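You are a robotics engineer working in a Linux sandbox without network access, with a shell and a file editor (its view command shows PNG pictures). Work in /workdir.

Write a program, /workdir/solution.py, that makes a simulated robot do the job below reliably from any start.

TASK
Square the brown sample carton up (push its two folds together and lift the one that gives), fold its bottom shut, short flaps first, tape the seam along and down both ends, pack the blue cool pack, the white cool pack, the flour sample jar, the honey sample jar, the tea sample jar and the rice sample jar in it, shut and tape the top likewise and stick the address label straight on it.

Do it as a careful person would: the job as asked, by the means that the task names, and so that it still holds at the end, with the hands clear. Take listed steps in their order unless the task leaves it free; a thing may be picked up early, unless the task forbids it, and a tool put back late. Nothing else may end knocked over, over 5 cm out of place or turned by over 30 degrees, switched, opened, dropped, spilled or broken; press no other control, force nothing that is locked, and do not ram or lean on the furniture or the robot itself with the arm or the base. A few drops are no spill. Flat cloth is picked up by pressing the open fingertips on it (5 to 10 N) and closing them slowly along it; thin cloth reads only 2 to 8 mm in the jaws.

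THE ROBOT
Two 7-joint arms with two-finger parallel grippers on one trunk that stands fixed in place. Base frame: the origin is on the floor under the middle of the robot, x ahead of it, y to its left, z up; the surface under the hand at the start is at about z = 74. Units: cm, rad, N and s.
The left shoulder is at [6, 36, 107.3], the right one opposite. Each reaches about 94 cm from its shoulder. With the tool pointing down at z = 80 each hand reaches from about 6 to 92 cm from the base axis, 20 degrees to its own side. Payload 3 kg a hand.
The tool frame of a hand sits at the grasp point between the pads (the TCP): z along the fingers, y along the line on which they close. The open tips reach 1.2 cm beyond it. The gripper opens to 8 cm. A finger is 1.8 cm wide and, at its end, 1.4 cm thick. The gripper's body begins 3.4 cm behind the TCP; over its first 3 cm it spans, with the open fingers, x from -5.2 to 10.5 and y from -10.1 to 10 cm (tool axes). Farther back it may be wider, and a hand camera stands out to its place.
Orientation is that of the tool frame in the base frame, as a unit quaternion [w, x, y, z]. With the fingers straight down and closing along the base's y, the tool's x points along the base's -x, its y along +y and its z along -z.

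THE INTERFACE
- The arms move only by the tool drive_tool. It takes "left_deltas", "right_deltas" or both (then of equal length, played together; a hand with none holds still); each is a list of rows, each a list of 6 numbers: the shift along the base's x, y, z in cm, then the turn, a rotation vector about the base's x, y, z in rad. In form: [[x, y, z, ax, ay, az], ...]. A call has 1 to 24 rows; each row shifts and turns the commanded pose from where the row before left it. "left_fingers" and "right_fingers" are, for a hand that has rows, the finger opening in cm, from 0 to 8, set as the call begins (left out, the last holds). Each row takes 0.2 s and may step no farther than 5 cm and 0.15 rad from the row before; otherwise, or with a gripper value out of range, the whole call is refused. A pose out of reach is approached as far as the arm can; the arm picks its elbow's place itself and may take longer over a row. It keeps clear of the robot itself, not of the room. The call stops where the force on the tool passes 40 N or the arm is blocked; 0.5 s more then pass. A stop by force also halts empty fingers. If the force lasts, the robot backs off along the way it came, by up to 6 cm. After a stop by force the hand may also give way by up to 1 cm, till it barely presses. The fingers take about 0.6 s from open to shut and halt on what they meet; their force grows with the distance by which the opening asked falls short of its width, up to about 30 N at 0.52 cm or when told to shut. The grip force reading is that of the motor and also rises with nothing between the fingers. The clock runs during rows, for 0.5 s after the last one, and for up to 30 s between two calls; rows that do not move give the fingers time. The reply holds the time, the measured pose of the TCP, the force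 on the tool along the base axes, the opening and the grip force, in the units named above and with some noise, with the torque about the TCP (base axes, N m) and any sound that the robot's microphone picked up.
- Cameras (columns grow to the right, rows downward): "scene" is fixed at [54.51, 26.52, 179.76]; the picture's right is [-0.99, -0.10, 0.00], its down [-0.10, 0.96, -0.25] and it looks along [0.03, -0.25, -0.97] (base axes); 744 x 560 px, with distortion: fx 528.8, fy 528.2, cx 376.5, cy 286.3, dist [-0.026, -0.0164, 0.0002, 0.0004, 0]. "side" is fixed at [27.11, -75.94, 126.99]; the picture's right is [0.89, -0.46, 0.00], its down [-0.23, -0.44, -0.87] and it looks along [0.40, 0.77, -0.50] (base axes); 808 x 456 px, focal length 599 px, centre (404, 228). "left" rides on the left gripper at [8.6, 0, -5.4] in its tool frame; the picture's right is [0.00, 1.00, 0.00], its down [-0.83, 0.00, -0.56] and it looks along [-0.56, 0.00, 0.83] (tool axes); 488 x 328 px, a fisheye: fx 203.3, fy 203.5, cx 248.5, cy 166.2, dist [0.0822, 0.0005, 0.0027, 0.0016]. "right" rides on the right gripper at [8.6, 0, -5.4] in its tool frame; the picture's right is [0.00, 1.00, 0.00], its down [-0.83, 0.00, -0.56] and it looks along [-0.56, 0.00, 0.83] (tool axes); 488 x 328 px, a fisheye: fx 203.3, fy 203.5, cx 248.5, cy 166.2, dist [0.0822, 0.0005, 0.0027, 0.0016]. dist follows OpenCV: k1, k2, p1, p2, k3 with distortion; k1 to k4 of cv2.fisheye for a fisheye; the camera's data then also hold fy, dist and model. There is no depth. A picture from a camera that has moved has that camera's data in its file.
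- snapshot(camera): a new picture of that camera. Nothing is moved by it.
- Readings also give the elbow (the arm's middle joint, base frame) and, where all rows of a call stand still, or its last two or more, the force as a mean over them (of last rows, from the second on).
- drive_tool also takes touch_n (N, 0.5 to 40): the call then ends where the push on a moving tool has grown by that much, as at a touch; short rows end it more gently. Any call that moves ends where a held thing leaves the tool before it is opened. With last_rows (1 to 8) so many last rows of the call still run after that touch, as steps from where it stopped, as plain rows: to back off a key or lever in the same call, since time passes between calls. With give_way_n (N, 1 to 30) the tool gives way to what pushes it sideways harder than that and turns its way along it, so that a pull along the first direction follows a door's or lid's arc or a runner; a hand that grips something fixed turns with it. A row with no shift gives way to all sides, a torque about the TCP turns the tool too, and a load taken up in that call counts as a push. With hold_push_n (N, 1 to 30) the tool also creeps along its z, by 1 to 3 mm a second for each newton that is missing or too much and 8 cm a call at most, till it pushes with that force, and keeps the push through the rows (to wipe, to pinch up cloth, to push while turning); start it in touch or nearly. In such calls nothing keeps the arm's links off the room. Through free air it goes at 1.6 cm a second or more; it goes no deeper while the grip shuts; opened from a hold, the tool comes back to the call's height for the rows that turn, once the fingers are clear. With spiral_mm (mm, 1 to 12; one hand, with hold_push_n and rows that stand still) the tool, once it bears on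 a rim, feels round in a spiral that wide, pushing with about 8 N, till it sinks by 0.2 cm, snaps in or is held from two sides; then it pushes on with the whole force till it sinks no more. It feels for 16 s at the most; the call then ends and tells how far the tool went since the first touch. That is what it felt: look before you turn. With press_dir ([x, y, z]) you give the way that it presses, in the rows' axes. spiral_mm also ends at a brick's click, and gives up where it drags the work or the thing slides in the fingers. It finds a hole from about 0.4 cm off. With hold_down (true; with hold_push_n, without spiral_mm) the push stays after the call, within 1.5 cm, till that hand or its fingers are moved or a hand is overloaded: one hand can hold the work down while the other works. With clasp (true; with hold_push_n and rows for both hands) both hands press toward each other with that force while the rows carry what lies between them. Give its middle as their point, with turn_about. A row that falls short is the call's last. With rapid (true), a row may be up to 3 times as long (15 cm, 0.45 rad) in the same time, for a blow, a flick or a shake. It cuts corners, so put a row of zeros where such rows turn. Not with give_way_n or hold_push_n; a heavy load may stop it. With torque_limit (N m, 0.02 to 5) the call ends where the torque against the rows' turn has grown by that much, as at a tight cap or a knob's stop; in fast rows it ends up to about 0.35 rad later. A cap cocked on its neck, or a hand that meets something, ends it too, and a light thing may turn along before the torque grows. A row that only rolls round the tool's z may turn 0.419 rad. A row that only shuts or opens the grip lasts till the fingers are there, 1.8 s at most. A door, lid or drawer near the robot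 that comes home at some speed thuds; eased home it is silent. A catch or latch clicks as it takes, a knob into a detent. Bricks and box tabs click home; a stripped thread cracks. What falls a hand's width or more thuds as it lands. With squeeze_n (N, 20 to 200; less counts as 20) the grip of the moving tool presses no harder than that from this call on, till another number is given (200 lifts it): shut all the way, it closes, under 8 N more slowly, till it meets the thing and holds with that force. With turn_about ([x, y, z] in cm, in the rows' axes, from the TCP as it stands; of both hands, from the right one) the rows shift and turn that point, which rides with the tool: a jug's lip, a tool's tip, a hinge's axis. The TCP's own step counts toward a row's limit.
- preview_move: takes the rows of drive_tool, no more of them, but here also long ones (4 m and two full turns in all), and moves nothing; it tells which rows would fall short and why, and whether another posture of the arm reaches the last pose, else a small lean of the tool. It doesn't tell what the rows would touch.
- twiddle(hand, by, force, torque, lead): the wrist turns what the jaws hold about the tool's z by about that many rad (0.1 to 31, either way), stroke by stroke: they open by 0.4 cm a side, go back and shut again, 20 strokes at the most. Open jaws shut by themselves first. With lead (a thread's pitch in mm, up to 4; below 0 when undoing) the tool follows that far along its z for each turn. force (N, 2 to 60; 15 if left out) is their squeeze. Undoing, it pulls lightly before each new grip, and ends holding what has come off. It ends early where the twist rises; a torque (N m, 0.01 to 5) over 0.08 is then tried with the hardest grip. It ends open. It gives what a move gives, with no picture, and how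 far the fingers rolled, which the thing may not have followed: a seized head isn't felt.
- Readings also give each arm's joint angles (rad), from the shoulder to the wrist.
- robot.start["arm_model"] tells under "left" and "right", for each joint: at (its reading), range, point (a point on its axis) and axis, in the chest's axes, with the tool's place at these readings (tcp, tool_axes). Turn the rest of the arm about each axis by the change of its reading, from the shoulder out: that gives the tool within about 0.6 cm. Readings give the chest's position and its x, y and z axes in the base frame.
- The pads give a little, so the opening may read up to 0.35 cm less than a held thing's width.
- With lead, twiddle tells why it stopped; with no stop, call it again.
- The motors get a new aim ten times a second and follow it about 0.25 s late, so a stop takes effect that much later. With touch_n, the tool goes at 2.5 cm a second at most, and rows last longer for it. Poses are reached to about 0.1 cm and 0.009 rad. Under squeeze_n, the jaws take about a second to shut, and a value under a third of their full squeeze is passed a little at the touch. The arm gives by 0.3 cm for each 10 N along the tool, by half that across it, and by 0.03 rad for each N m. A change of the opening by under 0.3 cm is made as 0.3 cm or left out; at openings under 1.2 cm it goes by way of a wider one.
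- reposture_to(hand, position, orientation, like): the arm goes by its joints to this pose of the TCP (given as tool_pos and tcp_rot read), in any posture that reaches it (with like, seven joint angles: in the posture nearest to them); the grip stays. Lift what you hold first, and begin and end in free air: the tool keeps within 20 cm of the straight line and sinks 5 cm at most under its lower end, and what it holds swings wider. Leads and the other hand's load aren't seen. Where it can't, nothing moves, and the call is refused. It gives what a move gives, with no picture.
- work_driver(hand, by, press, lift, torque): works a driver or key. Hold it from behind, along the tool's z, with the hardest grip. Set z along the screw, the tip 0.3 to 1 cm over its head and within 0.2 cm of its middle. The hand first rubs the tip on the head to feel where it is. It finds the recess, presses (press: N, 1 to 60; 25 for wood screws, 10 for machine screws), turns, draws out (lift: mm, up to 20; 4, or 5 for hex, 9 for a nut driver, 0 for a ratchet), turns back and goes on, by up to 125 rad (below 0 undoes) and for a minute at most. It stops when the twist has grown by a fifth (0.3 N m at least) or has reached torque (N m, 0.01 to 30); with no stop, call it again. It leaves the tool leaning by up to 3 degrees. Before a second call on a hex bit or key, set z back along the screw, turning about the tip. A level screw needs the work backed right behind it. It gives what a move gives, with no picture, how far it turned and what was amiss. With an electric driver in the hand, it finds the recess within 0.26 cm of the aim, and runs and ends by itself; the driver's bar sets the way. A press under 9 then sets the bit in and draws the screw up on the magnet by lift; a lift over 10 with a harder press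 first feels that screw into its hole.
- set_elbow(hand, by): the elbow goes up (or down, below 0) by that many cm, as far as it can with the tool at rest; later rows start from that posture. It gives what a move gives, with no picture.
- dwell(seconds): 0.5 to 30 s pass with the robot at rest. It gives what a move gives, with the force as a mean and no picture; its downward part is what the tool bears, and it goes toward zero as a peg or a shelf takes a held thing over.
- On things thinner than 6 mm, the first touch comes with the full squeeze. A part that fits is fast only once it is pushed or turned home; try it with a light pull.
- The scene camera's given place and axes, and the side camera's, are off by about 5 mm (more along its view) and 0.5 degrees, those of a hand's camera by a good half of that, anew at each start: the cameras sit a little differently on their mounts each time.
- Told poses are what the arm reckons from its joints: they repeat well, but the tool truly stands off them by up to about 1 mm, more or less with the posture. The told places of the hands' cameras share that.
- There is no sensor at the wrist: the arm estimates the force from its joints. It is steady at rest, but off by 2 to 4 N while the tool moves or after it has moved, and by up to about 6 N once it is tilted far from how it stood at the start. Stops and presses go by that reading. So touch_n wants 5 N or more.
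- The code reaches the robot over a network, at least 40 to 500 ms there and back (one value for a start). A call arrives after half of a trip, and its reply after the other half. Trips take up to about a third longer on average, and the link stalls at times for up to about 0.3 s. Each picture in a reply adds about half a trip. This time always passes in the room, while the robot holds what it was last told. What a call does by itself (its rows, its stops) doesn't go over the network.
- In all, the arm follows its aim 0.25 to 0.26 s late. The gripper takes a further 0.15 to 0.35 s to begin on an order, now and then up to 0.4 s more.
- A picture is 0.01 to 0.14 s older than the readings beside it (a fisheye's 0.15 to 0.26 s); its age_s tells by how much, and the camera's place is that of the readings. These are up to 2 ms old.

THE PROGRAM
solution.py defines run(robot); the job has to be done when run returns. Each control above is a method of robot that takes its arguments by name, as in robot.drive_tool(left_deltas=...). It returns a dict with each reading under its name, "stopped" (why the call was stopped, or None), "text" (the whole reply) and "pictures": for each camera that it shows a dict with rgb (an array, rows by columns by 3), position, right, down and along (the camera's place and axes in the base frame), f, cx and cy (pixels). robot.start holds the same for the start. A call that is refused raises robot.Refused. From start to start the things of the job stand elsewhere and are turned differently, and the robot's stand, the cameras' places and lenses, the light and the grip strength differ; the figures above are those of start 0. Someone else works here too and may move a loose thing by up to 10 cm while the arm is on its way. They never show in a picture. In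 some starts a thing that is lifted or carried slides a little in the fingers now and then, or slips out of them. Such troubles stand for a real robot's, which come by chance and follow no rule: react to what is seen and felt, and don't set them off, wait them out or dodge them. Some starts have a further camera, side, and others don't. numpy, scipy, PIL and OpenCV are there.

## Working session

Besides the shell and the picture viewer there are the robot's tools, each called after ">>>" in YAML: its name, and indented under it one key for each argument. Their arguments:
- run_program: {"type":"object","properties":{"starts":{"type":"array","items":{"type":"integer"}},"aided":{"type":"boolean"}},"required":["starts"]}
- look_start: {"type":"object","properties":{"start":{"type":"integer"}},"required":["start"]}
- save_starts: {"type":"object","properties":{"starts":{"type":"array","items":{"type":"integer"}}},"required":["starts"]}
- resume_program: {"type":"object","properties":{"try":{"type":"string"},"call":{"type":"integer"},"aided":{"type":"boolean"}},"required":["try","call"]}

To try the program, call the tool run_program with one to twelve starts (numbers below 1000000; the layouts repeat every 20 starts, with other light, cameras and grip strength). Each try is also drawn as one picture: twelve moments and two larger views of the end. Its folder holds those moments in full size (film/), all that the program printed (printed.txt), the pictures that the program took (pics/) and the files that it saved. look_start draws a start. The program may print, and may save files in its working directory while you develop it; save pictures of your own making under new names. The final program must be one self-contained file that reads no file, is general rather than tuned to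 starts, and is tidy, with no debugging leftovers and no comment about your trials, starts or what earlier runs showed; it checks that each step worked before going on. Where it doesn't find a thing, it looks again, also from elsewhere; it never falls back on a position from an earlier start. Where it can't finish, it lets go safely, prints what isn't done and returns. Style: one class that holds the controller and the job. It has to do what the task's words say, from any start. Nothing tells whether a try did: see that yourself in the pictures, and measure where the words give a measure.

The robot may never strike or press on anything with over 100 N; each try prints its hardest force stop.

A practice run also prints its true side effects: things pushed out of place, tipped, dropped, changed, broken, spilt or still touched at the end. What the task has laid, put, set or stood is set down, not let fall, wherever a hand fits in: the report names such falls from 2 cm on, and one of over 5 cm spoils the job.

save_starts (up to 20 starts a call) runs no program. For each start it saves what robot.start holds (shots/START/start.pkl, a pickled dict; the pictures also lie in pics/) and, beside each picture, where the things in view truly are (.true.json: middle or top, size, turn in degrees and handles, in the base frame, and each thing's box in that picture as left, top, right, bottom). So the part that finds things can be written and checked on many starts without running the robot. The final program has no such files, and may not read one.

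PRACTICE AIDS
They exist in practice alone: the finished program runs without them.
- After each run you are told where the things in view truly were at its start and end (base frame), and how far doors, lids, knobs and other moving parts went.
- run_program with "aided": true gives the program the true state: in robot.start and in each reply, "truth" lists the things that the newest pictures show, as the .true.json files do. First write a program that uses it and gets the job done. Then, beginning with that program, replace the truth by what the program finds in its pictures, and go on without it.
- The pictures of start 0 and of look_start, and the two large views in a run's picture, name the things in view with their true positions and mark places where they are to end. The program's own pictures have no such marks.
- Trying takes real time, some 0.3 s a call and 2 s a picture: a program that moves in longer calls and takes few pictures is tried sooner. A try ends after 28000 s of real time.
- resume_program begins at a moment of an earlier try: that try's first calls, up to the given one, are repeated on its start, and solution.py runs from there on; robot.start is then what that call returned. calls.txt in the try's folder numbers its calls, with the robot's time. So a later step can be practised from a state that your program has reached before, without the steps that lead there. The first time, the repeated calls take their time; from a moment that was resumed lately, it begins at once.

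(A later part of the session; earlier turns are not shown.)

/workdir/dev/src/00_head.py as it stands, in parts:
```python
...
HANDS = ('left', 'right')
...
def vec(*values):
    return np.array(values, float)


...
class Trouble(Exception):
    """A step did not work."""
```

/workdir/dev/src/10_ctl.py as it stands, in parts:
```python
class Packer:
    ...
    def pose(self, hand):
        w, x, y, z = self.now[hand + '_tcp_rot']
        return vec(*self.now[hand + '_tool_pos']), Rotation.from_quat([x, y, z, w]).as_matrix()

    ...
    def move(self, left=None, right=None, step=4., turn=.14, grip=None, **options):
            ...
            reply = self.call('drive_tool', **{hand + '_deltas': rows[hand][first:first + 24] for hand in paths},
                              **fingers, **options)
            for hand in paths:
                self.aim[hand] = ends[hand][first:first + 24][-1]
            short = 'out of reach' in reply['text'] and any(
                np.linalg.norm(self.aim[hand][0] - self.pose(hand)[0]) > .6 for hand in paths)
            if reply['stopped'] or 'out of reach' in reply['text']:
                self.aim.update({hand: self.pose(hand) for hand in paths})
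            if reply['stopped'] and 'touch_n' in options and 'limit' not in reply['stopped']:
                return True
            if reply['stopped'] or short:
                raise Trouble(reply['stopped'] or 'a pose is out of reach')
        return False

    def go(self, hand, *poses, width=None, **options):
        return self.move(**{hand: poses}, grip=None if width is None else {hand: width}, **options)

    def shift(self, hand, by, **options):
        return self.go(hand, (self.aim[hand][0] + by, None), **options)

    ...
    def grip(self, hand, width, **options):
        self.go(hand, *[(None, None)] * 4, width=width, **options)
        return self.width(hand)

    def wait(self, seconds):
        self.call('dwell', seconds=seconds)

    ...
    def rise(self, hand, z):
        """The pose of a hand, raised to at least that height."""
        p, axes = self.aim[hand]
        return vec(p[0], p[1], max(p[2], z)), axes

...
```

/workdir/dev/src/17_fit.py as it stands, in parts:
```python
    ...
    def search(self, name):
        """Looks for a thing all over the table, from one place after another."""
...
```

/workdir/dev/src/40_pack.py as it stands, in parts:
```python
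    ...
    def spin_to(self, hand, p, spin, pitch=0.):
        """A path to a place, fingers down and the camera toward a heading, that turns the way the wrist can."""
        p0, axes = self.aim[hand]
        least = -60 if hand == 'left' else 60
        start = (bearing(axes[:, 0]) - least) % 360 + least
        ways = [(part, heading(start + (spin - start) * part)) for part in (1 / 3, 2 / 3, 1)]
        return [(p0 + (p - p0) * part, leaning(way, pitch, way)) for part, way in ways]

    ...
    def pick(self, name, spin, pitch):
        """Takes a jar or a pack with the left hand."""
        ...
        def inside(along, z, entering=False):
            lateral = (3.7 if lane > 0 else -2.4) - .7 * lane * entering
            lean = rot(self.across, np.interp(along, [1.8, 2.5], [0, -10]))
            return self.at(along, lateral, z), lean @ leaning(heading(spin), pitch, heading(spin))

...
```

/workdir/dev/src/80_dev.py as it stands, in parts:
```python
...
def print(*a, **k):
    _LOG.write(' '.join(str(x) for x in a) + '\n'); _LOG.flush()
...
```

```bash
cd /workdir/dev; cat src/40_pack.py src/50_label.py src/60_job.py src/80_dev.py src/89_run.py
```

```text
    # ------------------------------------------------------------------ packing

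    def spin_to(self, hand, p, spin, pitch=0.):
        """A path to a place, fingers down and the camera toward a heading, that turns the way the wrist can."""
        p0, axes = self.aim[hand]
        least = -60 if hand == 'left' else 60
        start = (bearing(axes[:, 0]) - least) % 360 + least
        ways = [(part, heading(start + (spin - start) * part)) for part in (1 / 3, 2 / 3, 1)]
        return [(p0 + (p - p0) * part, leaning(way, pitch, way)) for part, way in ways]

    def carton_body(self):
        return placed(block(LONG + .5, SHORT + .5, TABLE, 93), vec(*self.middle[:2], self.yaw))

    def obstacles(self, but):
        """The corners of the wall and of all that stands on the table."""
        bodies = [placed(BODIES[name], place) for name, place in self.places.items() if name != but]
        bodies.append(block(120, 5, TABLE, 200) + (self.wall + 4.5) * Y)
        return bodies if self.middle is None else bodies + [self.carton_body()]

    @staticmethod
    def room(points, bodies):
        """How far points stay, sideways, from the bodies that reach up to them."""
        least = 9.
        for body in bodies:
            outline = cv2.convexHull(body[:, :2].astype(np.float32))
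            for x, y, _ in points[points[:, 2] < body[:, 2].max() + .5]:
                least = min(least, -cv2.pointPolygonTest(outline, (x, y), True))
        return least

    @staticmethod
    def underside(p, axes, width):
        """Points on the fingers and on the underside of the hand."""
        fingers = [(x, side * (width / 2 + out), z) for x in (-1, 1) for side in (-1, 1)
                   for out, z in ((0, 1.2), (1.4, 1.2), (1.9, -1), (2.6, -2.5))]
        return np.vstack([fingers, PALM]) @ axes.T + p

    @staticmethod
    def spins(x, y):
        """The headings of the camera that the left wrist allows over a place."""
        return bearing(vec(x - 6, y - 36)) + np.arange(-10, 286, 5.)

    def best_grasp(self, name, place, spin, pitch):
        """The grasp with the most room round the hand: its merit, its place, the camera's heading and the opening."""
        x, y, long_way = place
        ways, bodies, options = self.spins(x, y), self.obstacles(but=name), []
        if 'pack' in name:
            ways = [way for way in long_way + np.arange(-360, 541, 180) if ways[0] <= way <= ways[-1]]
        for way in ways:
            p = vec(x, y, 77.8) if 'jar' in name else vec(x, y, 76.1) + .9 * heading(way)
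            for width in (7.4, 6.4):
                room = self.room(self.underside(p, leaning(heading(way), pitch, heading(way)), width), bodies)
                options.append((min(room, 1.6) + .3 * (width - 7.4) - abs(way - spin) / 900, p, way, width))
        return max(options, key=lambda option: option[0])

    def best_drag(self, name, spin, pitch):
        """The shift of a pack, and the camera's heading for it, that makes the most room for a grasp."""
        place, bodies, options = self.places[name], self.obstacles(but=name), []
        outline = placed(vec(*[(x, y, TABLE) for x in np.linspace(-4.25, 4.25, 5) for y in (-2.5, 0, 2.5)]), place)
        hands = {way: self.underside(vec(*place[:2], 77.6), frame(-Z, heading(way)), 1.5)
                 for way in self.spins(*place[:2])[::3]}
        for shift in (length * heading(angle) for length in (2, 4, 6, 8) for angle in range(0, 360, 20)):
            x, y, _ = place + shift
            if self.edge + 4 < x < 80:
                free = {way: min(self.room(hand + part * shift, bodies) for part in (0, .5, 1))
                        for way, hand in hands.items()}
                way = max(free, key=free.get)
                room = min(free[way], *(self.room(outline + part * shift, bodies) + 1 for part in (.5, 1)),
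                           self.best_grasp(name, place + shift, spin, pitch)[0])
                options.append((room - np.linalg.norm(shift) / 40, shift, way))
        return max(options, key=lambda option: option[0])

    def drag(self, hand, top, shift, width):
        """Slides a flat thing along the table under the fingertips."""
        self.go(hand, (top + 8 * Z, None), (top + 2 * Z, None), (None, None), width=width)
        rest = self.force(hand)
        self.go(hand, (top + 1.4 * Z, None), (None, None), step=.5)
        if not self.press(hand, -Z, 10, 1, rest=rest):
            raise Trouble('there is nothing to slide under the fingers')
        self.shift(hand, shift, step=.8)
        self.shift(hand, 8 * Z, step=2)

    def hover(self, p, spin, pitch, width):
        """Takes the left hand over a place, clear of the carton's flaps."""
        self.go('left', self.rise('left', 101), *self.spin_to('left', vec(*p[:2], 101), spin, pitch), width=width)

    def pick(self, name, spin, pitch):
        """Takes a jar or a pack with the left hand."""
        drags = 0
        for _ in range(8):
            _, planned, first, width = self.best_grasp(name, self.places[name], spin, pitch)
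            self.hover(planned, first, pitch, 8)
            self.go('left', (vec(*planned[:2], 94), None), (None, None), (None, None))
            chart = self.look('left')
            seen = [other for other, *_ in PACKING if other in self.places and self.spot(other, chart)]
            if name not in seen:
                self.search(name)
                continue
            room, p, way, width = self.best_grasp(name, self.places[name], spin, pitch)
            self.note('grasp', room, p, way, width)
            if room < .7 and 'pack' in name and drags < 2:
                drags += 1
                _, shift, way = self.best_drag(name, spin, pitch)
                self.hover(self.places[name], way, 0, 1.5)
                self.drag('left', vec(*self.places[name][:2], 76.4), shift, 1.5)
                self.places[name] = self.places[name] + shift
            elif np.linalg.norm(p - planned) < 4:
                self.go('left', *self.spin_to('left', vec(*p[:2], 94), way, pitch), (p + 5.5 * Z, None), width=width)
                landed = self.go('left', (p, None), step=.5, touch_n=10)
                if not landed and abs(self.grip('left', 0) - (4.5 if 'jar' in name else 4.95)) < .35:
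                    return
                self.grip('left', width)
        raise Trouble(f'the {name} was not grasped')

    def stow(self, name, lane, spot, shove):
        """Sets a thing down at a spot in a lane of the carton, and shoves it on till its rim stands at shove.

        The hand only just fits in. It leans away from the robot, which keeps the wrist off the flaps.
        """
        spin, pitch = self.yaw - 90 * lane, 6 * lane
        self.pick(name, spin, min(pitch, 0))
        self.shift('left', 3 * Z, step=1.5)
        self.go('left', self.rise('left', 100))
        del self.places[name]
        width, low = self.width('left'), 78.75 if 'jar' in name else 77.3

        def inside(along, z, entering=False):
            lateral = (3.7 if lane > 0 else -2.4) - .7 * lane * entering
            lean = rot(self.across, np.interp(along, [1.8, 2.5], [0, -10]))
            return self.at(along, lateral, z), lean @ leaning(heading(spin), pitch, heading(spin))

        self.go('left', *self.spin_to('left', inside(0, 100, True)[0], spin, pitch), step=3, turn=.12)
        self.go('left', inside(0, 85, True), inside(0, 83), inside(spot, low + 2), step=2)
        self.go('left', inside(spot, low), step=.7)
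        self.grip('left', width + 1.1)
        if shove:
            behind = -1.75 if shove > 0 else 2.5
            self.go('left', inside(spot, 81.5), step=2)
            self.go('left', inside(0, 81.5), inside(behind, 81.5), (None, None), width=0, step=1)
            self.go('left', inside(behind, min(low, 78.1)), step=1)
            opening = float(np.clip(2 * (abs(shove) - 2.6), 0, 8))
            self.go('left', inside(shove - np.sign(shove) * (opening / 2 + 1.4), min(low, 78.1)), step=.5)
            if opening:
                self.grip('left', opening)
            self.go('left', inside(0, min(low, 78.1)), (None, None), width=max(opening - 1.5, 0))
            spot = 0
        self.go('left', inside(spot, 82), inside(0, 83), inside(0, 86, True), inside(0, 100, True), step=3)

    def pack(self):
        self.retire('left')
        self.swivel(self.work_place, WORK)
        self.retire('right')
        for name, *spot in PACKING:
            self.stow(name, *spot)

    # ------------------------------------------------------------------ labelling

    def take_label(self):
        """Pinches the label's free end, lifting it meanwhile, and peels it off the feeder."""
        x, y, yaw = self.find('label', 'left', 102)
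        way = heading(yaw)
        axes = leaning(-way, 52, heading(yaw + 90))
        fingers = axes[:, 2]
        p = vec(x, y, 81.5) - 3.05 * way - 1.2 * fingers
        self.swing('left', p - 5 * fingers + 12 * Z, axes, like=[0, .5, .4, 2.3, -2.3, .7, 1])
        self.go('left', (p - 5 * fingers, axes), (p - 3 * fingers, axes), width=4)
        self.go('left', (p, axes), step=1)
        self.go('left', (p + 1.4 * Z, axes), *[(None, None)] * 4, step=.7, width=0)
        self.shift('left', 2 * Z - way, step=.4)
        self.shift('left', 15 * Z - 5 * way, step=1)

    def lay_label(self):
        """Sets the label's far end on the carton and lowers the rest till it sticks, then draws the fingers off."""
        axes = leaning(-self.along, 45, self.across)

        def holding(along, height):
            return self.at(along, 4.2, self.level + height) - 1.2 * axes[:, 2], axes

        self.go('left', holding(-.1, 14), holding(-.1, 9), step=3, turn=.1)
        self.go('left', holding(-.6, 7.5), holding(-2.2, 6), holding(-3.1, 4.5), holding(-3.6, 3.2), holding(-3.8, 2.6),
                step=.4)
        self.grip('left', 1.5)
        self.go('left', holding(-6.8, 4), step=.3)
        self.go('left', holding(-8, 12))

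    def rub_label(self):
        """Strokes the label down with the edges of the fingertips, lane by lane."""
        axes = leaning(-self.along, 25, -self.along)

        def rubbing(along, height):
            return self.at(along, 4.2, self.level + height) - axes @ vec(.9, 0, 1.2), axes

        for width in (0, 2.4, 4.8):
            self.go('left', (rubbing(5.2, 8)[0], None), rubbing(5.2, 8), rubbing(5.2, 1), (None, None), width=width)
            rest = self.force('left')
            self.go('left', rubbing(5.2, .1), (None, None), step=.5)
            if not self.press('left', -Z, 10, 1, rest=rest):
                raise Trouble('the label is not under the fingers')
            self.shift('left', -10.4 * self.along, step=.6)
            self.shift('left', 8 * Z)

    # ------------------------------------------------------------------ the job

    def steps(self):
        return [
            ('survey', self.survey),
            ('park', lambda: (self.take_gun(3), self.park_gun())),
            ('square', self.square_up),
            ('stand', self.stand_up),
            ('short', lambda: self.fold_short_flaps(150)),
            ('swivel', lambda: (self.retire('left'), self.swivel(self.tape_place, TAPE))),
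            ('long', lambda: (self.fold_long_flaps(), self.retire('right'), self.hold_seam())),
            ('gun', lambda: self.take_gun(33)),
            ('tape', self.tape_seam),
            ('putgun', self.park_gun),
            ('flip', lambda: (self.retire('left', 'right'), self.turn_upright())),
            ('pack', self.pack),
            ('short2', lambda: (self.retire('left'), self.fold_short_flaps(122))),
            ('trap', lambda: (self.retire('left'), self.trap_short_flaps())),
            ('swivel2', lambda: (self.retire('left'), self.swivel(self.tape_place, TAPE))),
            ('long2', lambda: (self.fold_top_flaps(), self.retire('right'), self.hold_seam())),
            ('gun2', lambda: self.take_gun(33)),
            ('tape2', self.tape_seam),
            ('putgun2', lambda: self.put_gun(self.gun_home)),
            ('label', lambda: (self.retire('left', 'right'), self.take_label())),
            ('lay', self.lay_label),
            ('rub', lambda: (self.rub_label(), self.retire('left'))),
        ]

import pickle, base64, time, json
np.set_printoptions(precision=2, suppress=True, linewidth=200)
_LOG = open('log.txt', 'w')
def print(*a, **k):
    _LOG.write(' '.join(str(x) for x in a) + '\n'); _LOG.flush()
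class Dev(Packer):
    n = 0; stops = 0; stage = ''; shots = 0
    def note(self, *a):
        if a[0] == 'spot' and a[3] is not None:
            t = self.seen.get(a[1].replace('flat', 'brown sample').replace('tape', 'red tape').replace('label', 'address label'))
            if t:
                c, w = vec(*t['centre'][:2], 0), t['yaw']
                tp = {'flat carton': c + 8.5 * heading(w) + (w + 90) * Z, 'tape gun': placed(vec(3.52, 1.02, w), [*c[:2], w]), 'label': c - .75 * heading(w + 90) + (w + 90) * Z}.get(a[1], c + (w + 90) * Z)
                e = a[3] - tp; e[2] = 0 if 'jar' in a[1] else (e[2] + 90) % 180 - 90
                a = (*a[:3], a[3].round(1), 'err', e.round(1), 'BAD' if a[2] > THINGS[a[1]][0] and (np.linalg.norm(e[:2]) > 1 or abs(e[2]) > 5) else '')
        print('   note', *a)
    seen = {}
    def T(self, name, reply=None):
        for t in (reply or self.now).get('truth') or []:
            if t['name'].endswith(name): return t
    def brief(self):
        o = []
        for t in self.now.get('truth') or []:
            n = t['name'].replace('brown sample carton', '').strip()
            if 'moves' in t:
                k = ''.join(w[0] if w != 'back' else 'k' for w in n.split()[:2])
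                if abs(t['now']) > 1.5 and k not in ('kw', 'rw') and not (self.level == TOP_UP and k[1] in 'bw'): o.append(k + f"={t['now']:.0f}")
            elif n == '': o.append(f"C{t['centre']}y{t['yaw']:.0f}t{t['tilt']}")
        return ' '.join(sorted(o))
    def call(self, name, **args):
        if self.n - self.base > CFG.get('budget', 900) or self.stops > 5: raise SystemExit('budget')
        r = super().call(name, **args); self.n += 1
        for t in r.get('truth') or []: self.seen[t['name']] = t
        self.stops += 'passed its limit' in str(r.get('stopped')) or 'blocked' in str(r.get('stopped'))
        if name == 'snapshot':
            self.shots += 1
            pickle.dump({'pic': r['pictures'][args['camera']], 'read': {k: v for k, v in self.now.items() if k != 'pictures'}, 'truth': r.get('truth'), 'box': (self.middle, self.yaw, self.level)},
                        open(f"{self.n:03d}_{self.stage}_{args['camera']}.pkl", 'wb'))
            return r
        out = f"[{self.n}] {r['t']:.0f}s {self.stage}"
        for h in HANDS:
            if h + '_deltas' in args or name != 'drive_tool':
                q = np.array(r[h + '_joint angles']); rg = np.array(self.robot.start['arm_model'][h]['range']) if 'arm_model' in self.robot.start else None
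                mg = np.minimum(q - LO, HI - q)
                out += f" {h[0].upper()}{self.pose(h)[0].round(1).tolist()} F{self.force(h).round(0).astype(int).tolist()} w{self.width(h):.1f}"
                if mg.min() < .2: out += f" !q{mg.argmin() + 1}:{q[mg.argmin()]:.2f}"
        out += ' ' + self.brief()
        for line in r['text'].split('\n'):
            if line and not line.startswith(('t:', 'left_', 'right_', 'chest', 'left joints allow', 'right joints allow', 'stops so far')): out += ' | ' + line[:170]
        print(out.replace(', ', ',').replace('heard: ', '~'))
        return r
    def snap(self, camera):
        try: return self.call('snapshot', camera=camera)
        except self.robot.Refused: return self.call('snapshot', camera='scene')
    def true_box(self):
        t = self.T('inside')
        if t and self.middle is not None:
            d = vec(*t['top']) - self.at(0, 0, 0); print('   box off', np.round([d @ self.along, d @ self.across, (t['yaw'] - self.yaw + 90) % 180 - 90], 1), self.middle[:2])
    def run(self):
        self.base = 0; first = None
        if CFG.get('state'):
            st = pickle.loads(base64.b64decode(CFG['state'])); self.__dict__.update(st); self.base = self.n; first = st['stage']
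        try:
            for name, step in self.steps():
                if first and name != first: continue
                first = None; self.stage = name
                st = {k: v for k, v in self.__dict__.items() if k not in ('robot', 'now', 'base')}
                pickle.dump(st, open(f'state_{name}.pkl', 'wb'))
                print(f'== {name} at call {self.n}', 'qL', np.round(self.now['left_joint angles'], 1), 'qR', np.round(self.now['right_joint angles'], 1))
                step()
                self.true_box()
                if name == CFG.get('until'): break
        except Trouble as e:
            print('TROUBLE', e)
        except Exception:
            import traceback; print(traceback.format_exc())
        self.stage = 'end'; self.snap('side')
LO = np.array([-2.86, -1.73, -2.86, .1, -2.86, -.58, -3.65]); HI = np.array([2.86, 1.73, 2.86, 3.04, 2.86, 3.12, 2.08])
def run(robot):
    Dev(robot).run()
```

```bash
cd /workdir/dev; cat lg lgs zf.py; cat vis.py; ls ../runs | tail -8; ls ../runs/047*
```

```text
#!/bin/bash
d=$(ls -d /workdir/runs/*/ | tail -${2:-1} | head -1); echo $d; tail -${3:-70} $d/log.txt | cut -c1-${1:-200}; tail -5 $d/printed.txt
#!/bin/bash
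# short log: only notes, stops, big forces, joint limits, last lines
d=$(ls -d /workdir/runs/*/ | tail -${1:-1} | head -1); echo $d
python3 - $d <<'PY'
import sys,re
L=open(sys.argv[1]+'log.txt').read().split('\n')
for i,l in enumerate(L):
    f=[int(x) for m in re.findall(r' F\[([-\d,]+)\]',l) for x in m.split(',')]
    if not l.startswith('[') or re.search('stopped|leant|reach|!q|thud|crack',l) or (f and max(map(abs,f))>24) or i>len(L)-8:
        print(re.sub(r' (fb|kb|lb|rb)=90| lw=88','',l)[:230])
PY
tail -5 $d/printed.txt
import sys,cv2,glob,numpy as np,pickle
# zf.py RUN scale crop names...  (film frames or pkl snapshots)
d=sorted(glob.glob('/workdir/runs/'+sys.argv[1]+'*'))[-1]; sc=float(sys.argv[2]); crop=None if sys.argv[3]=='-' else list(map(int,sys.argv[3].split(','))); cols=int(sys.argv[4])
ims=[]
for n in sys.argv[5:]:
    for f in sorted(glob.glob(f'{d}/{n}*.pkl') or glob.glob(f'{d}/film/{n}_*')):
        im=pickle.load(open(f,'rb'))['pic']['rgb'][...,::-1] if f.endswith('pkl') else cv2.imread(f)
        if crop: im=im[crop[1]:crop[3],crop[0]:crop[2]]
        im=cv2.resize(np.ascontiguousarray(im),None,fx=sc,fy=sc,interpolation=cv2.INTER_AREA if sc<1 else cv2.INTER_CUBIC)
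        cv2.putText(im,f.split('/')[-1][:-4],(3,14),0,.5,(0,255,255),1); ims.append(im)
h=max(i.shape[0] for i in ims); w=max(i.shape[1] for i in ims)
W=np.zeros((h*((len(ims)+cols-1)//cols),w*cols,3),np.uint8)
for k,i in enumerate(ims): W[k//cols*h:k//cols*h+i.shape[0],k%cols*w:k%cols*w+i.shape[1]]=i
cv2.imwrite('/workdir/v/a.png',W); print(len(ims),W.shape)
import glob,pickle,json,numpy as np,cv2,time
exec(''.join(open(f).read() for f in sorted(glob.glob('/workdir/dev/src/*.py')) if int(f.split('/')[-1][:2])<80))
np.set_printoptions(precision=2,suppress=True,linewidth=200)
P=Packer.__new__(Packer)
def shot(i):
    st=pickle.load(open(f'/workdir/shots/{i}/start.pkl','rb')); T={}
    for f in glob.glob(f'/workdir/shots/{i}/pics/*.true.json'):
        for t in json.load(open(f))['things']: T[t['name']]=t
    return st['pictures'],T
def show(ims,cols,name='a'):
    ims=[np.clip(i,0,255).astype(np.uint8) for i in ims]; ims=[np.dstack([i]*3) if i.ndim==2 else i for i in ims]
    while len(ims)%cols: ims.append(0*ims[0])
    cv2.imwrite(f'/workdir/v/{name}.png',np.vstack([np.hstack(ims[k:k+cols]) for k in range(0,len(ims),cols)])[...,::-1])
def pk(run):
    out=[pickle.load(open(f,'rb')) for f in sorted(glob.glob(f'/workdir/runs/{run}/[0-9]*.pkl'))]; T={}
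    for d in out:
        for t in d['truth'] or []: T[t['name']]=t
    return out,T
def cim(ch,sc=.5): return cv2.resize((ch['rgb']*150*ch['seen'][...,None])[::-1,::-1].astype(np.float32),None,fx=sc,fy=sc,interpolation=cv2.INTER_AREA)
040_start9
041_start9
042_start9
043_start9
044_start9
045_start9
046_start9
047_start2
003_survey_left.pkl
004_survey_right.pkl
006_survey_left.pkl
007_survey_right.pkl
010_park_right.pkl
021_square_right.pkl
099_gun_right.pkl
177_pack_left.pkl
183_end_side.pkl
calls.txt
film
film.png
log.txt
pics
printed.txt
solution.py
state_flip.pkl
state_gun.pkl
state_long.pkl
state_pack.pkl
state_park.pkl
state_putgun.pkl
state_short.pkl
state_square.pkl
state_stand.pkl
state_survey.pkl
state_swivel.pkl
state_tape.pkl
```

```bash
cd /workdir/dev; ls ../runs/047_start2/film; grep -n "tape\b\|putgun" ../runs/047_start2/log.txt | cut -c1-220 | head -60; tail -22 ../runs/047_start2/log.txt | cut -c1-260
```

```text
00_0s.png
01_22s.png
02_48s.png
03_64s.png
04_82s.png
05_119s.png
06_156s.png
07_199s.png
08_234s.png
09_275s.png
10_344s.png
11_390s.png
6:   note spot tape gun 0.5 [ 68.  -53.7 355.7] err [0.2 0.  0.7] 
18:   note spot tape gun 0.58 [ 68.  -53.7  -5.3] err [ 0.2  0.  -0.3] 
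119:   note spot tape gun 0.57 [ 68.  -63.2  -0.2] err [ 0.2  0.  -0.2] 
126:== tape at call 104 qL [ 0.8  0.7  0.2  1.4 -0.3  1.   1.5] qR [-0.1  0.2 -0.4  1.8  0.1  1.2 -0.6]
127:[105] 232s tape R[72.8,-19.9,115.7] F[2,-1,-3] w2.2 C[54.3,-12.0,87.6]y-160t90 fb=90 kb=90 rb=90
128:[106] 234s tape R[73.8,-14.1,106.3] F[1,0,-4] w2.2 C[54.3,-12.0,87.6]y-160t90 fb=90 kb=90 rb=90
129:[107] 235s tape R[72.8,-14.5,106.3] F[0,0,-4] w2.2 C[54.3,-12.0,87.6]y-160t90 fb=90 kb=90 rb=90
130:[108] 236s tape R[72.6,-14.6,106.3] F[0,0,-4] w2.2 C[54.3,-12.0,87.6]y-160t90 fb=90 kb=90 rb=90
131:[109] 238s tape R[72.2,-14.7,106.3] F[-1,0,-5] w2.2 C[54.3,-12.0,87.6]y-160t90 fb=90 kb=90 rb=90
132:[110] 239s tape R[71.8,-14.9,106.3] F[1,0,-4] w2.2 C[54.3,-12.0,87.6]y-160t90 fb=90 kb=90 lb=90 rb=90
133:[111] 240s tape R[71.5,-14.9,106.3] F[4,1,-4] w2.2 C[54.3,-12.0,87.6]y-160t90 fb=90 kb=90 lb=90 rb=90
134:[112] 241s tape R[71.4,-15.0,106.4] F[5,2,-4] w2.2 C[54.3,-12.0,87.6]y-160t90 fb=90 kb=90 lb=90 rb=90
135:[113] 245s tape R[70.9,-15.2,113.0] F[2,0,-4] w2.2 C[54.3,-12.0,87.6]y-160t90 fb=90 kb=90 rb=90 | ~rip,rip
136:[114] 246s tape R[70.2,-15.4,113.1] F[2,0,-4] w2.2 C[54.3,-12.0,87.6]y-160t90 fb=90 kb=90 rb=90
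137:[115] 247s tape R[70.1,-15.4,113.0] F[4,0,3] w2.2 C[54.3,-12.0,87.6]y-160t90 fb=90 kb=90 rb=90 | ~rip
138:[116] 248s tape R[70.1,-15.4,113.0] F[4,0,2] w2.2 C[54.3,-12.0,87.6]y-160t90 fb=90 kb=90 rb=90
139:[117] 250s tape R[70.2,-15.4,113.0] F[4,0,6] w2.2 C[54.3,-12.0,87.6]y-160t90 fb=90 kb=90 rb=90
141:[118] 253s tape R[63.9,-17.6,112.9] F[3,-1,10] w2.2 C[54.3,-12.0,87.6]y-160t90 fb=90 kb=90 rb=90 | ~rip,rip
142:[119] 254s tape L[49.4,-22.7,95.0] F[0,1,0] w6.0 C[54.3,-11.9,87.6]y-160t90 fb=90 kb=90 lb=90 rb=90
143:[120] 258s tape L[54.4,-12.9,94.8] F[1,1,0] w8.0 C[54.3,-12.0,87.6]y-160t90 fb=90 kb=90 lb=90 lw=90 rb=90
144:[121] 260s tape L[54.4,-12.9,94.4] F[0,2,-2] w8.0 C[54.3,-12.0,87.6]y-160t90 fb=90 kb=90 lb=90 lw=90 rb=90
145:[122] 261s tape L[54.4,-12.9,94.4] F[-1,2,3] w8.0 C[54.3,-12.0,87.6]y-160t90 fb=90 kb=90 lb=90 rb=90
146:[123] 262s tape L[54.4,-12.9,94.3] F[-2,3,6] w8.0 C[54.3,-12.0,87.6]y-160t90 fb=90 kb=90 lb=90 rb=90
147:[124] 263s tape L[54.4,-12.9,94.3] F[-2,2,10] w8.0 C[54.3,-12.0,87.6]y-160t90 fb=90 kb=90 lb=90 rb=90
148:[125] 264s tape L[54.5,-12.9,94.3] F[-3,3,13] w8.0 C[54.3,-12.1,87.6]y-160t90 fb=90 kb=90 lb=90 rb=90
149:[126] 265s tape L[54.5,-12.9,94.3] F[-3,3,13] w8.0 C[54.3,-12.1,87.6]y-160t90 fb=90 kb=90 lb=90 rb=90
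150:[127] 266s tape L[54.5,-13.0,94.3] F[-3,3,15] w8.0 C[54.3,-12.1,87.6]y-160t90 fb=90 kb=90 lb=90 rb=90
151:[128] 269s tape R[54.0,-21.3,112.6] F[4,1,13] w2.2 C[54.3,-12.1,87.6]y-160t90 fb=90 kb=90 lb=90 rb=90 | ~rip,rip
152:[129] 272s tape R[43.0,-25.3,110.2] F[3,0,7] w2.2 C[54.3,-12.1,87.6]y-160t90 fb=90 kb=90 lb=90 rb=90 | ~rip,rip
153:[130] 275s tape R[35.2,-28.1,107.8] F[3,-2,3] w2.2 C[54.3,-12.1,87.6]y-160t90 fb=90 kb=90 lb=90 rb=90 | ~rip,rip
154:[131] 276s tape R[33.5,-28.8,107.8] F[0,-2,4] w2.2 C[54.3,-12.1,87.6]y-160t90 fb=90 kb=90 lb=90 rb=90
155:[132] 278s tape R[32.6,-29.0,106.4] F[3,-1,-4] w2.2 C[54.3,-12.1,87.6]y-160t90 fb=90 kb=90 lb=90 rb=90
156:[133] 280s tape R[32.8,-29.0,106.4] F[3,-1,-4] w2.2 C[54.3,-12.1,87.6]y-160t90 fb=90 kb=90 lb=90 rb=90
157:[134] 281s tape R[33.2,-28.8,106.5] F[0,-2,-3] w2.2 C[54.3,-12.1,87.6]y-160t90 fb=90 kb=90 lb=90 rb=90
158:[135] 282s tape R[33.3,-28.8,106.4] F[-2,-2,-3] w2.2 C[54.3,-12.1,87.6]y-160t90 fb=90 kb=90 lb=90 rb=90
160:[136] 283s tape R[33.3,-28.8,104.8] F[-2,0,-2] w2.2 C[54.4,-12.1,87.6]y-160t90 fb=90 kb=90 lb=90 rb=90
161:[137] 284s tape R[33.3,-28.9,103.2] F[-2,0,-4] w2.2 C[54.4,-12.1,87.6]y-160t90 fb=90 kb=90 lb=90 rb=90
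162:[138] 286s tape R[33.3,-28.8,101.7] F[-1,-2,-2] w2.2 C[54.4,-12.1,87.6]y-160t90 fb=90 kb=90 lb=90 rb=90
163:[139] 287s tape R[35.3,-28.1,103.3] F[-3,-2,-5] w2.2 C[54.4,-12.1,87.6]y-160t90 fb=90 kb=90 lb=90 rb=90 | ~snap
164:[140] 290s tape R[32.5,-29.1,113.8] F[3,0,-3] w2.2 C[54.4,-12.1,87.6]y-160t90 fb=90 kb=90 lb=90 rb=90
165:[141] 293s tape R[44.2,-43.9,113.9] F[2,0,-3] w2.2 C[54.4,-12.1,87.6]y-160t90 fb=90 kb=90 lb=90 rb=90
166:[142] 294s tape L[54.4,-12.8,96.3] F[0,0,-3] w8.0 C[54.3,-12.0,87.6]y-160t90 fb=90 kb=90 lb=90 lw=90 rb=90
168:== putgun at call 142 qL [ 0.3  0.5  0.6  1.8 -0.3  0.7 -0.3] qR [-0.8  0.2  0.1  2.   0.8  2.3 -0.1]
169:[143] 299s putgun R[59.9,-66.1,88.2] F[1,1,-2] w2.2 C[54.3,-12.0,87.6]y-160t90 fb=90 kb=90 lb=90 lw=90 rb=90
170:[144] 301s putgun R[60.0,-66.0,80.0] F[2,1,-4] w2.2 C[54.3,-12.0,87.6]y-160t90 fb=90 kb=90 lb=90 lw=90 rb=90
171:[145] 302s putgun R[59.9,-66.0,77.1] F[1,2,-5] w2.2 C[54.3,-12.0,87.6]y-160t90 fb=90 kb=90 lb=90 lw=90 rb=90
172:[146] 304s putgun R[60.0,-66.0,77.1] F[2,2,-2] w6.0 C[54.3,-12.0,87.6]y-160t90 fb=90 kb=90 lb=90 lw=90 rb=90
173:[147] 307s putgun R[60.0,-66.0,102.0] F[1,2,-1] w6.0 C[54.3,-12.0,87.6]y-160t90 fb=90 kb=90 lb=90 lw=90 rb=90
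[168] 358s pack R[60.1,-28.2,100.7] F[-1,0,2] w5.0 C[54.1,-12.0,79.2]y20t90
[169] 360s pack R[60.2,-28.2,91.3] F[1,2,-1] w5.0 C[54.1,-12.0,79.2]y20t90
[170] 362s pack R[60.2,-28.2,91.3] F[0,2,-1] w0.3 C[54.2,-11.9,79.2]y20t90
[171] 366s pack R[62.9,-20.1,91.3] F[2,2,0] w0.3 C[45.5,-20.2,79.2]y90t90
[172] 368s pack R[62.9,-20.1,91.3] F[2,2,0] w5.0 C[45.5,-20.2,79.2]y90t90
[173] 370s pack R[62.9,-20.1,100.7] F[2,0,-1] w5.0 C[45.5,-20.2,79.2]y90t90
[174] 374s pack R[45.1,-42.0,110.1] F[4,2,0] w5.0 C[45.5,-20.2,79.2]y90t90
[175] 377s pack L[49.2,21.0,101.0] F[1,0,0] w8.0 C[45.5,-20.2,79.2]y90t90
[176] 378s pack L[49.1,21.0,94.0] F[0,1,0] w8.0 C[45.5,-20.2,79.2]y90t90
   note spot blue cool pack 0.87 [50.  21.6 63.8] err [-0.2 -0.3 -0.2] 
   note spot white cool pack 0.23 [43.  22.3 90.9] err [-25.3  -9.9  26.9] 
   note spot flour sample jar 0.77 [43.6 12.7 37.6] err [-0.1 -0.3  0. ] 
   note spot honey sample jar 0 None
   note spot tea sample jar 0.8 [79.2  4.5  6. ] err [ 0.6 -0.6  0. ] 
   note spot rice sample jar 0.71 [61.3 12.2 19.4] err [ 0.2 -0.4  0. ] 
   note grasp 1.5290797020000106 [49.63 20.82 76.1 ] 243.8282681999905 7.4
[178] 382s pack L[49.7,20.7,81.6] F[1,2,-1] w7.4 
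[179] 384s pack L[49.7,20.8,76.1] F[1,2,-1] w7.4 
[180] 386s pack L[49.8,20.8,76.1] F[1,2,-1] w5.0 
[181] 388s pack L[49.7,20.7,79.1] F[1,0,-1] w5.0 
[182] 389s pack L[49.7,20.8,93.3] F[0,1,-2] w0.0  | ~thud | stopped in row 5 (left hand): the held thing left the tool; the commanded pose is now the measured one
TROUBLE stopped in row 5 (left hand): the held thing left the tool; the commanded pose is now the measured one
```

View /workdir/runs/047_start2/film.png

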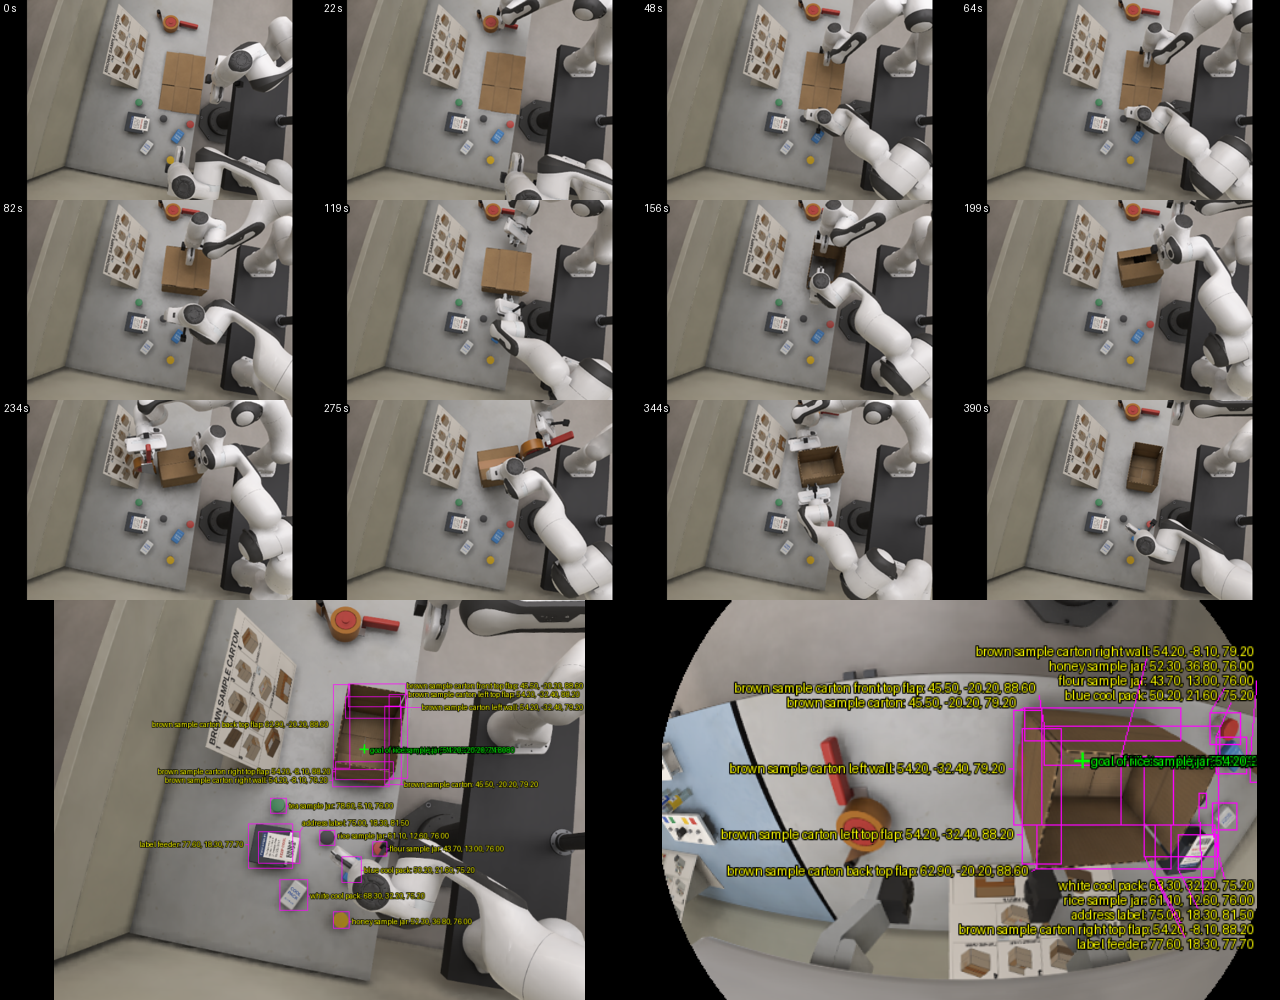

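```bash
cd /workdir/dev; grep -h "left the tool" ../runs/*/log.txt | cut -c1-150; python3 - <<'E'
import re
def sub(f,a,b):
    s=open(f).read(); assert s.count(a)==1,(f,a,s.count(a)); open(f,'w').write(s.replace(a,b))
sub('src/00_head.py','''    """A step did not work."""
''','''    """A step did not work."""


class Slip(Trouble):
    """A held thing has left the fingers."""
''')
sub('src/10_ctl.py','''            if reply['stopped'] and 'touch_n' in''','''            if 'left the tool' in (reply['stopped'] or ''):
                raise Slip(reply['stopped'])
            if reply['stopped'] and 'touch_n' in''')
sub('src/40_pack.py','''        self.pick(name, spin, min(pitch, 0))
        self.shift('left', 3 * Z, step=1.5)
        self.go('left', self.rise('left', 100))
        del self.places[name]
        width, low = self.width('left'), 78.75 if 'jar' in name else 77.3
''','''        low = 78.75 if 'jar' in name else 77.3
''')
sub('src/40_pack.py','''        self.go('left', *self.spin_to('left', inside(0, 100, True)[0], spin, pitch), step=3, turn=.12)
        self.go('left', inside(0, 85, True), inside(0, 83), inside(spot, low + 2), step=2)
        self.go('left', inside(spot, low), step=.7)
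        self.grip('left', width + 1.1)
''','''        for _ in range(5):
            self.pick(name, spin, min(pitch, 0))
            width = self.width('left')
            try:
                self.shift('left', 3 * Z, step=1.5)
                self.go('left', self.rise('left', 100))
                self.go('left', *self.spin_to('left', inside(0, 100, True)[0], spin, pitch), step=3, turn=.12)
                self.go('left', inside(0, 85, True), inside(0, 83), inside(spot, low + 2), step=2)
                self.go('left', inside(spot, low), step=.7)
                break
            except Slip:
                self.places[name] = vec(*self.pose('left')[0][:2], self.places[name][2])
                self.wait(2)
        else:
            raise Trouble(f'the {name} keeps slipping')
        del self.places[name]
        self.grip('left', width + 1.1)
''')
# dev: log things that moved
sub('src/80_dev.py','''        for t in r.get('truth') or []: self.seen[t['name']] = t
''','''        for t in r.get('truth') or []: self.seen[t['name']] = t
        if name != 'snapshot':
            hands = [self.pose(h)[0] for h in HANDS if .02 < self.width(h) < 5.2 and r[h + '_gripper_force'] > 8]
            for t in r.get('truth') or []:
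                if 'centre' in t and 'moves' not in t and not re.search('wall|flap|inside', t['name']) and ('carton' not in t['name'] or self.stage in ('survey', 'park')):
                    c = vec(*t['centre']); o = self.was.get(t['name'])
                    held = any(np.linalg.norm(h - c) < 14 for h in hands)
                    if o is not None and not held and (np.linalg.norm(c - o[0]) > .45 or abs(t.get('tilt', 0) - o[1]) > 10):
                        print('   MOVED', t['name'], o[0], '->', c, 'yaw', t['yaw'], 'tilt', t.get('tilt'))
                    if o is None or not held: self.was[t['name']] = (c, t.get('tilt', 0))
''')
sub('src/80_dev.py','    seen = {}\n','    seen = {}; was = {}\n')
sub('src/80_dev.py','import pickle,','import re, pickle,')
E
cat > sm <<'E'
#!/usr/bin/env python3
"""summary of the last N runs: ./sm N [regex]"""
import sys,glob,re
ds=sorted(glob.glob('/workdir/runs/*/'))[-int(sys.argv[1]):]; pat=sys.argv[2] if len(sys.argv)>2 else r'stopped|leant|of reach|thud|crack|BAD|TROUBLE|Error|MOVED|note (far|near|table|fold|check)'
for d in ds:
    L=open(d+'log.txt').read().split('\n'); st=[l.split()[1] for l in L if l.startswith('==')]
    off=[max(abs(float(x)) for x in re.findall(r'-?[\d.]+',l.split(']')[0])[:2]) for l in L if 'box off' in l]
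    print('##',d.split('/')[-2],'last',st[-1] if st else None,'maxoff',max(off,default=0))
    stage=''
    for i,l in enumerate(L):
        if l.startswith('=='): stage=l.split()[1]
        f=[int(x) for m in re.findall(r' F\[([-\d,]+)\]',l) for x in m.split(',')]
        if l.startswith('   MOVED') and stage=='pack' and re.search(r'-> \[ *\d+\.\d* +-(1|2|3)\d',l) and 'tilt 0' in l: continue
        if re.search(pat,l) or (f and max(map(abs,f))>30):
            l=re.sub(r' (fb|kb|lb|rb)=\d+| lw=\d+| C\[.*?t\d+|; the commanded.*|sample |cool ','',l); l=re.sub(r'(\.\d\d)\d+',r'\1',l)
            print('  ',(stage+' ' if l.startswith(' ') else '')+re.sub(' +',' ',l)[:170])
E
chmod +x sm; ./b notruth
```

```text
[241] 451s pack L[53.4,-7.0,99.9] F[0,0,3] w0.0 C[45.5,-18.8,79.2]y93t90 rb=90 | ~thud | stopped in row 8 (left hand): the held thing left the tool; t
TROUBLE stopped in row 8 (left hand): the held thing left the tool; the commanded pose is now the measured one
[182] 389s pack L[49.7,20.8,93.3] F[0,1,-2] w0.0  | ~thud | stopped in row 5 (left hand): the held thing left the tool; the commanded pose is now the 
TROUBLE stopped in row 5 (left hand): the held thing left the tool; the commanded pose is now the measured one
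```

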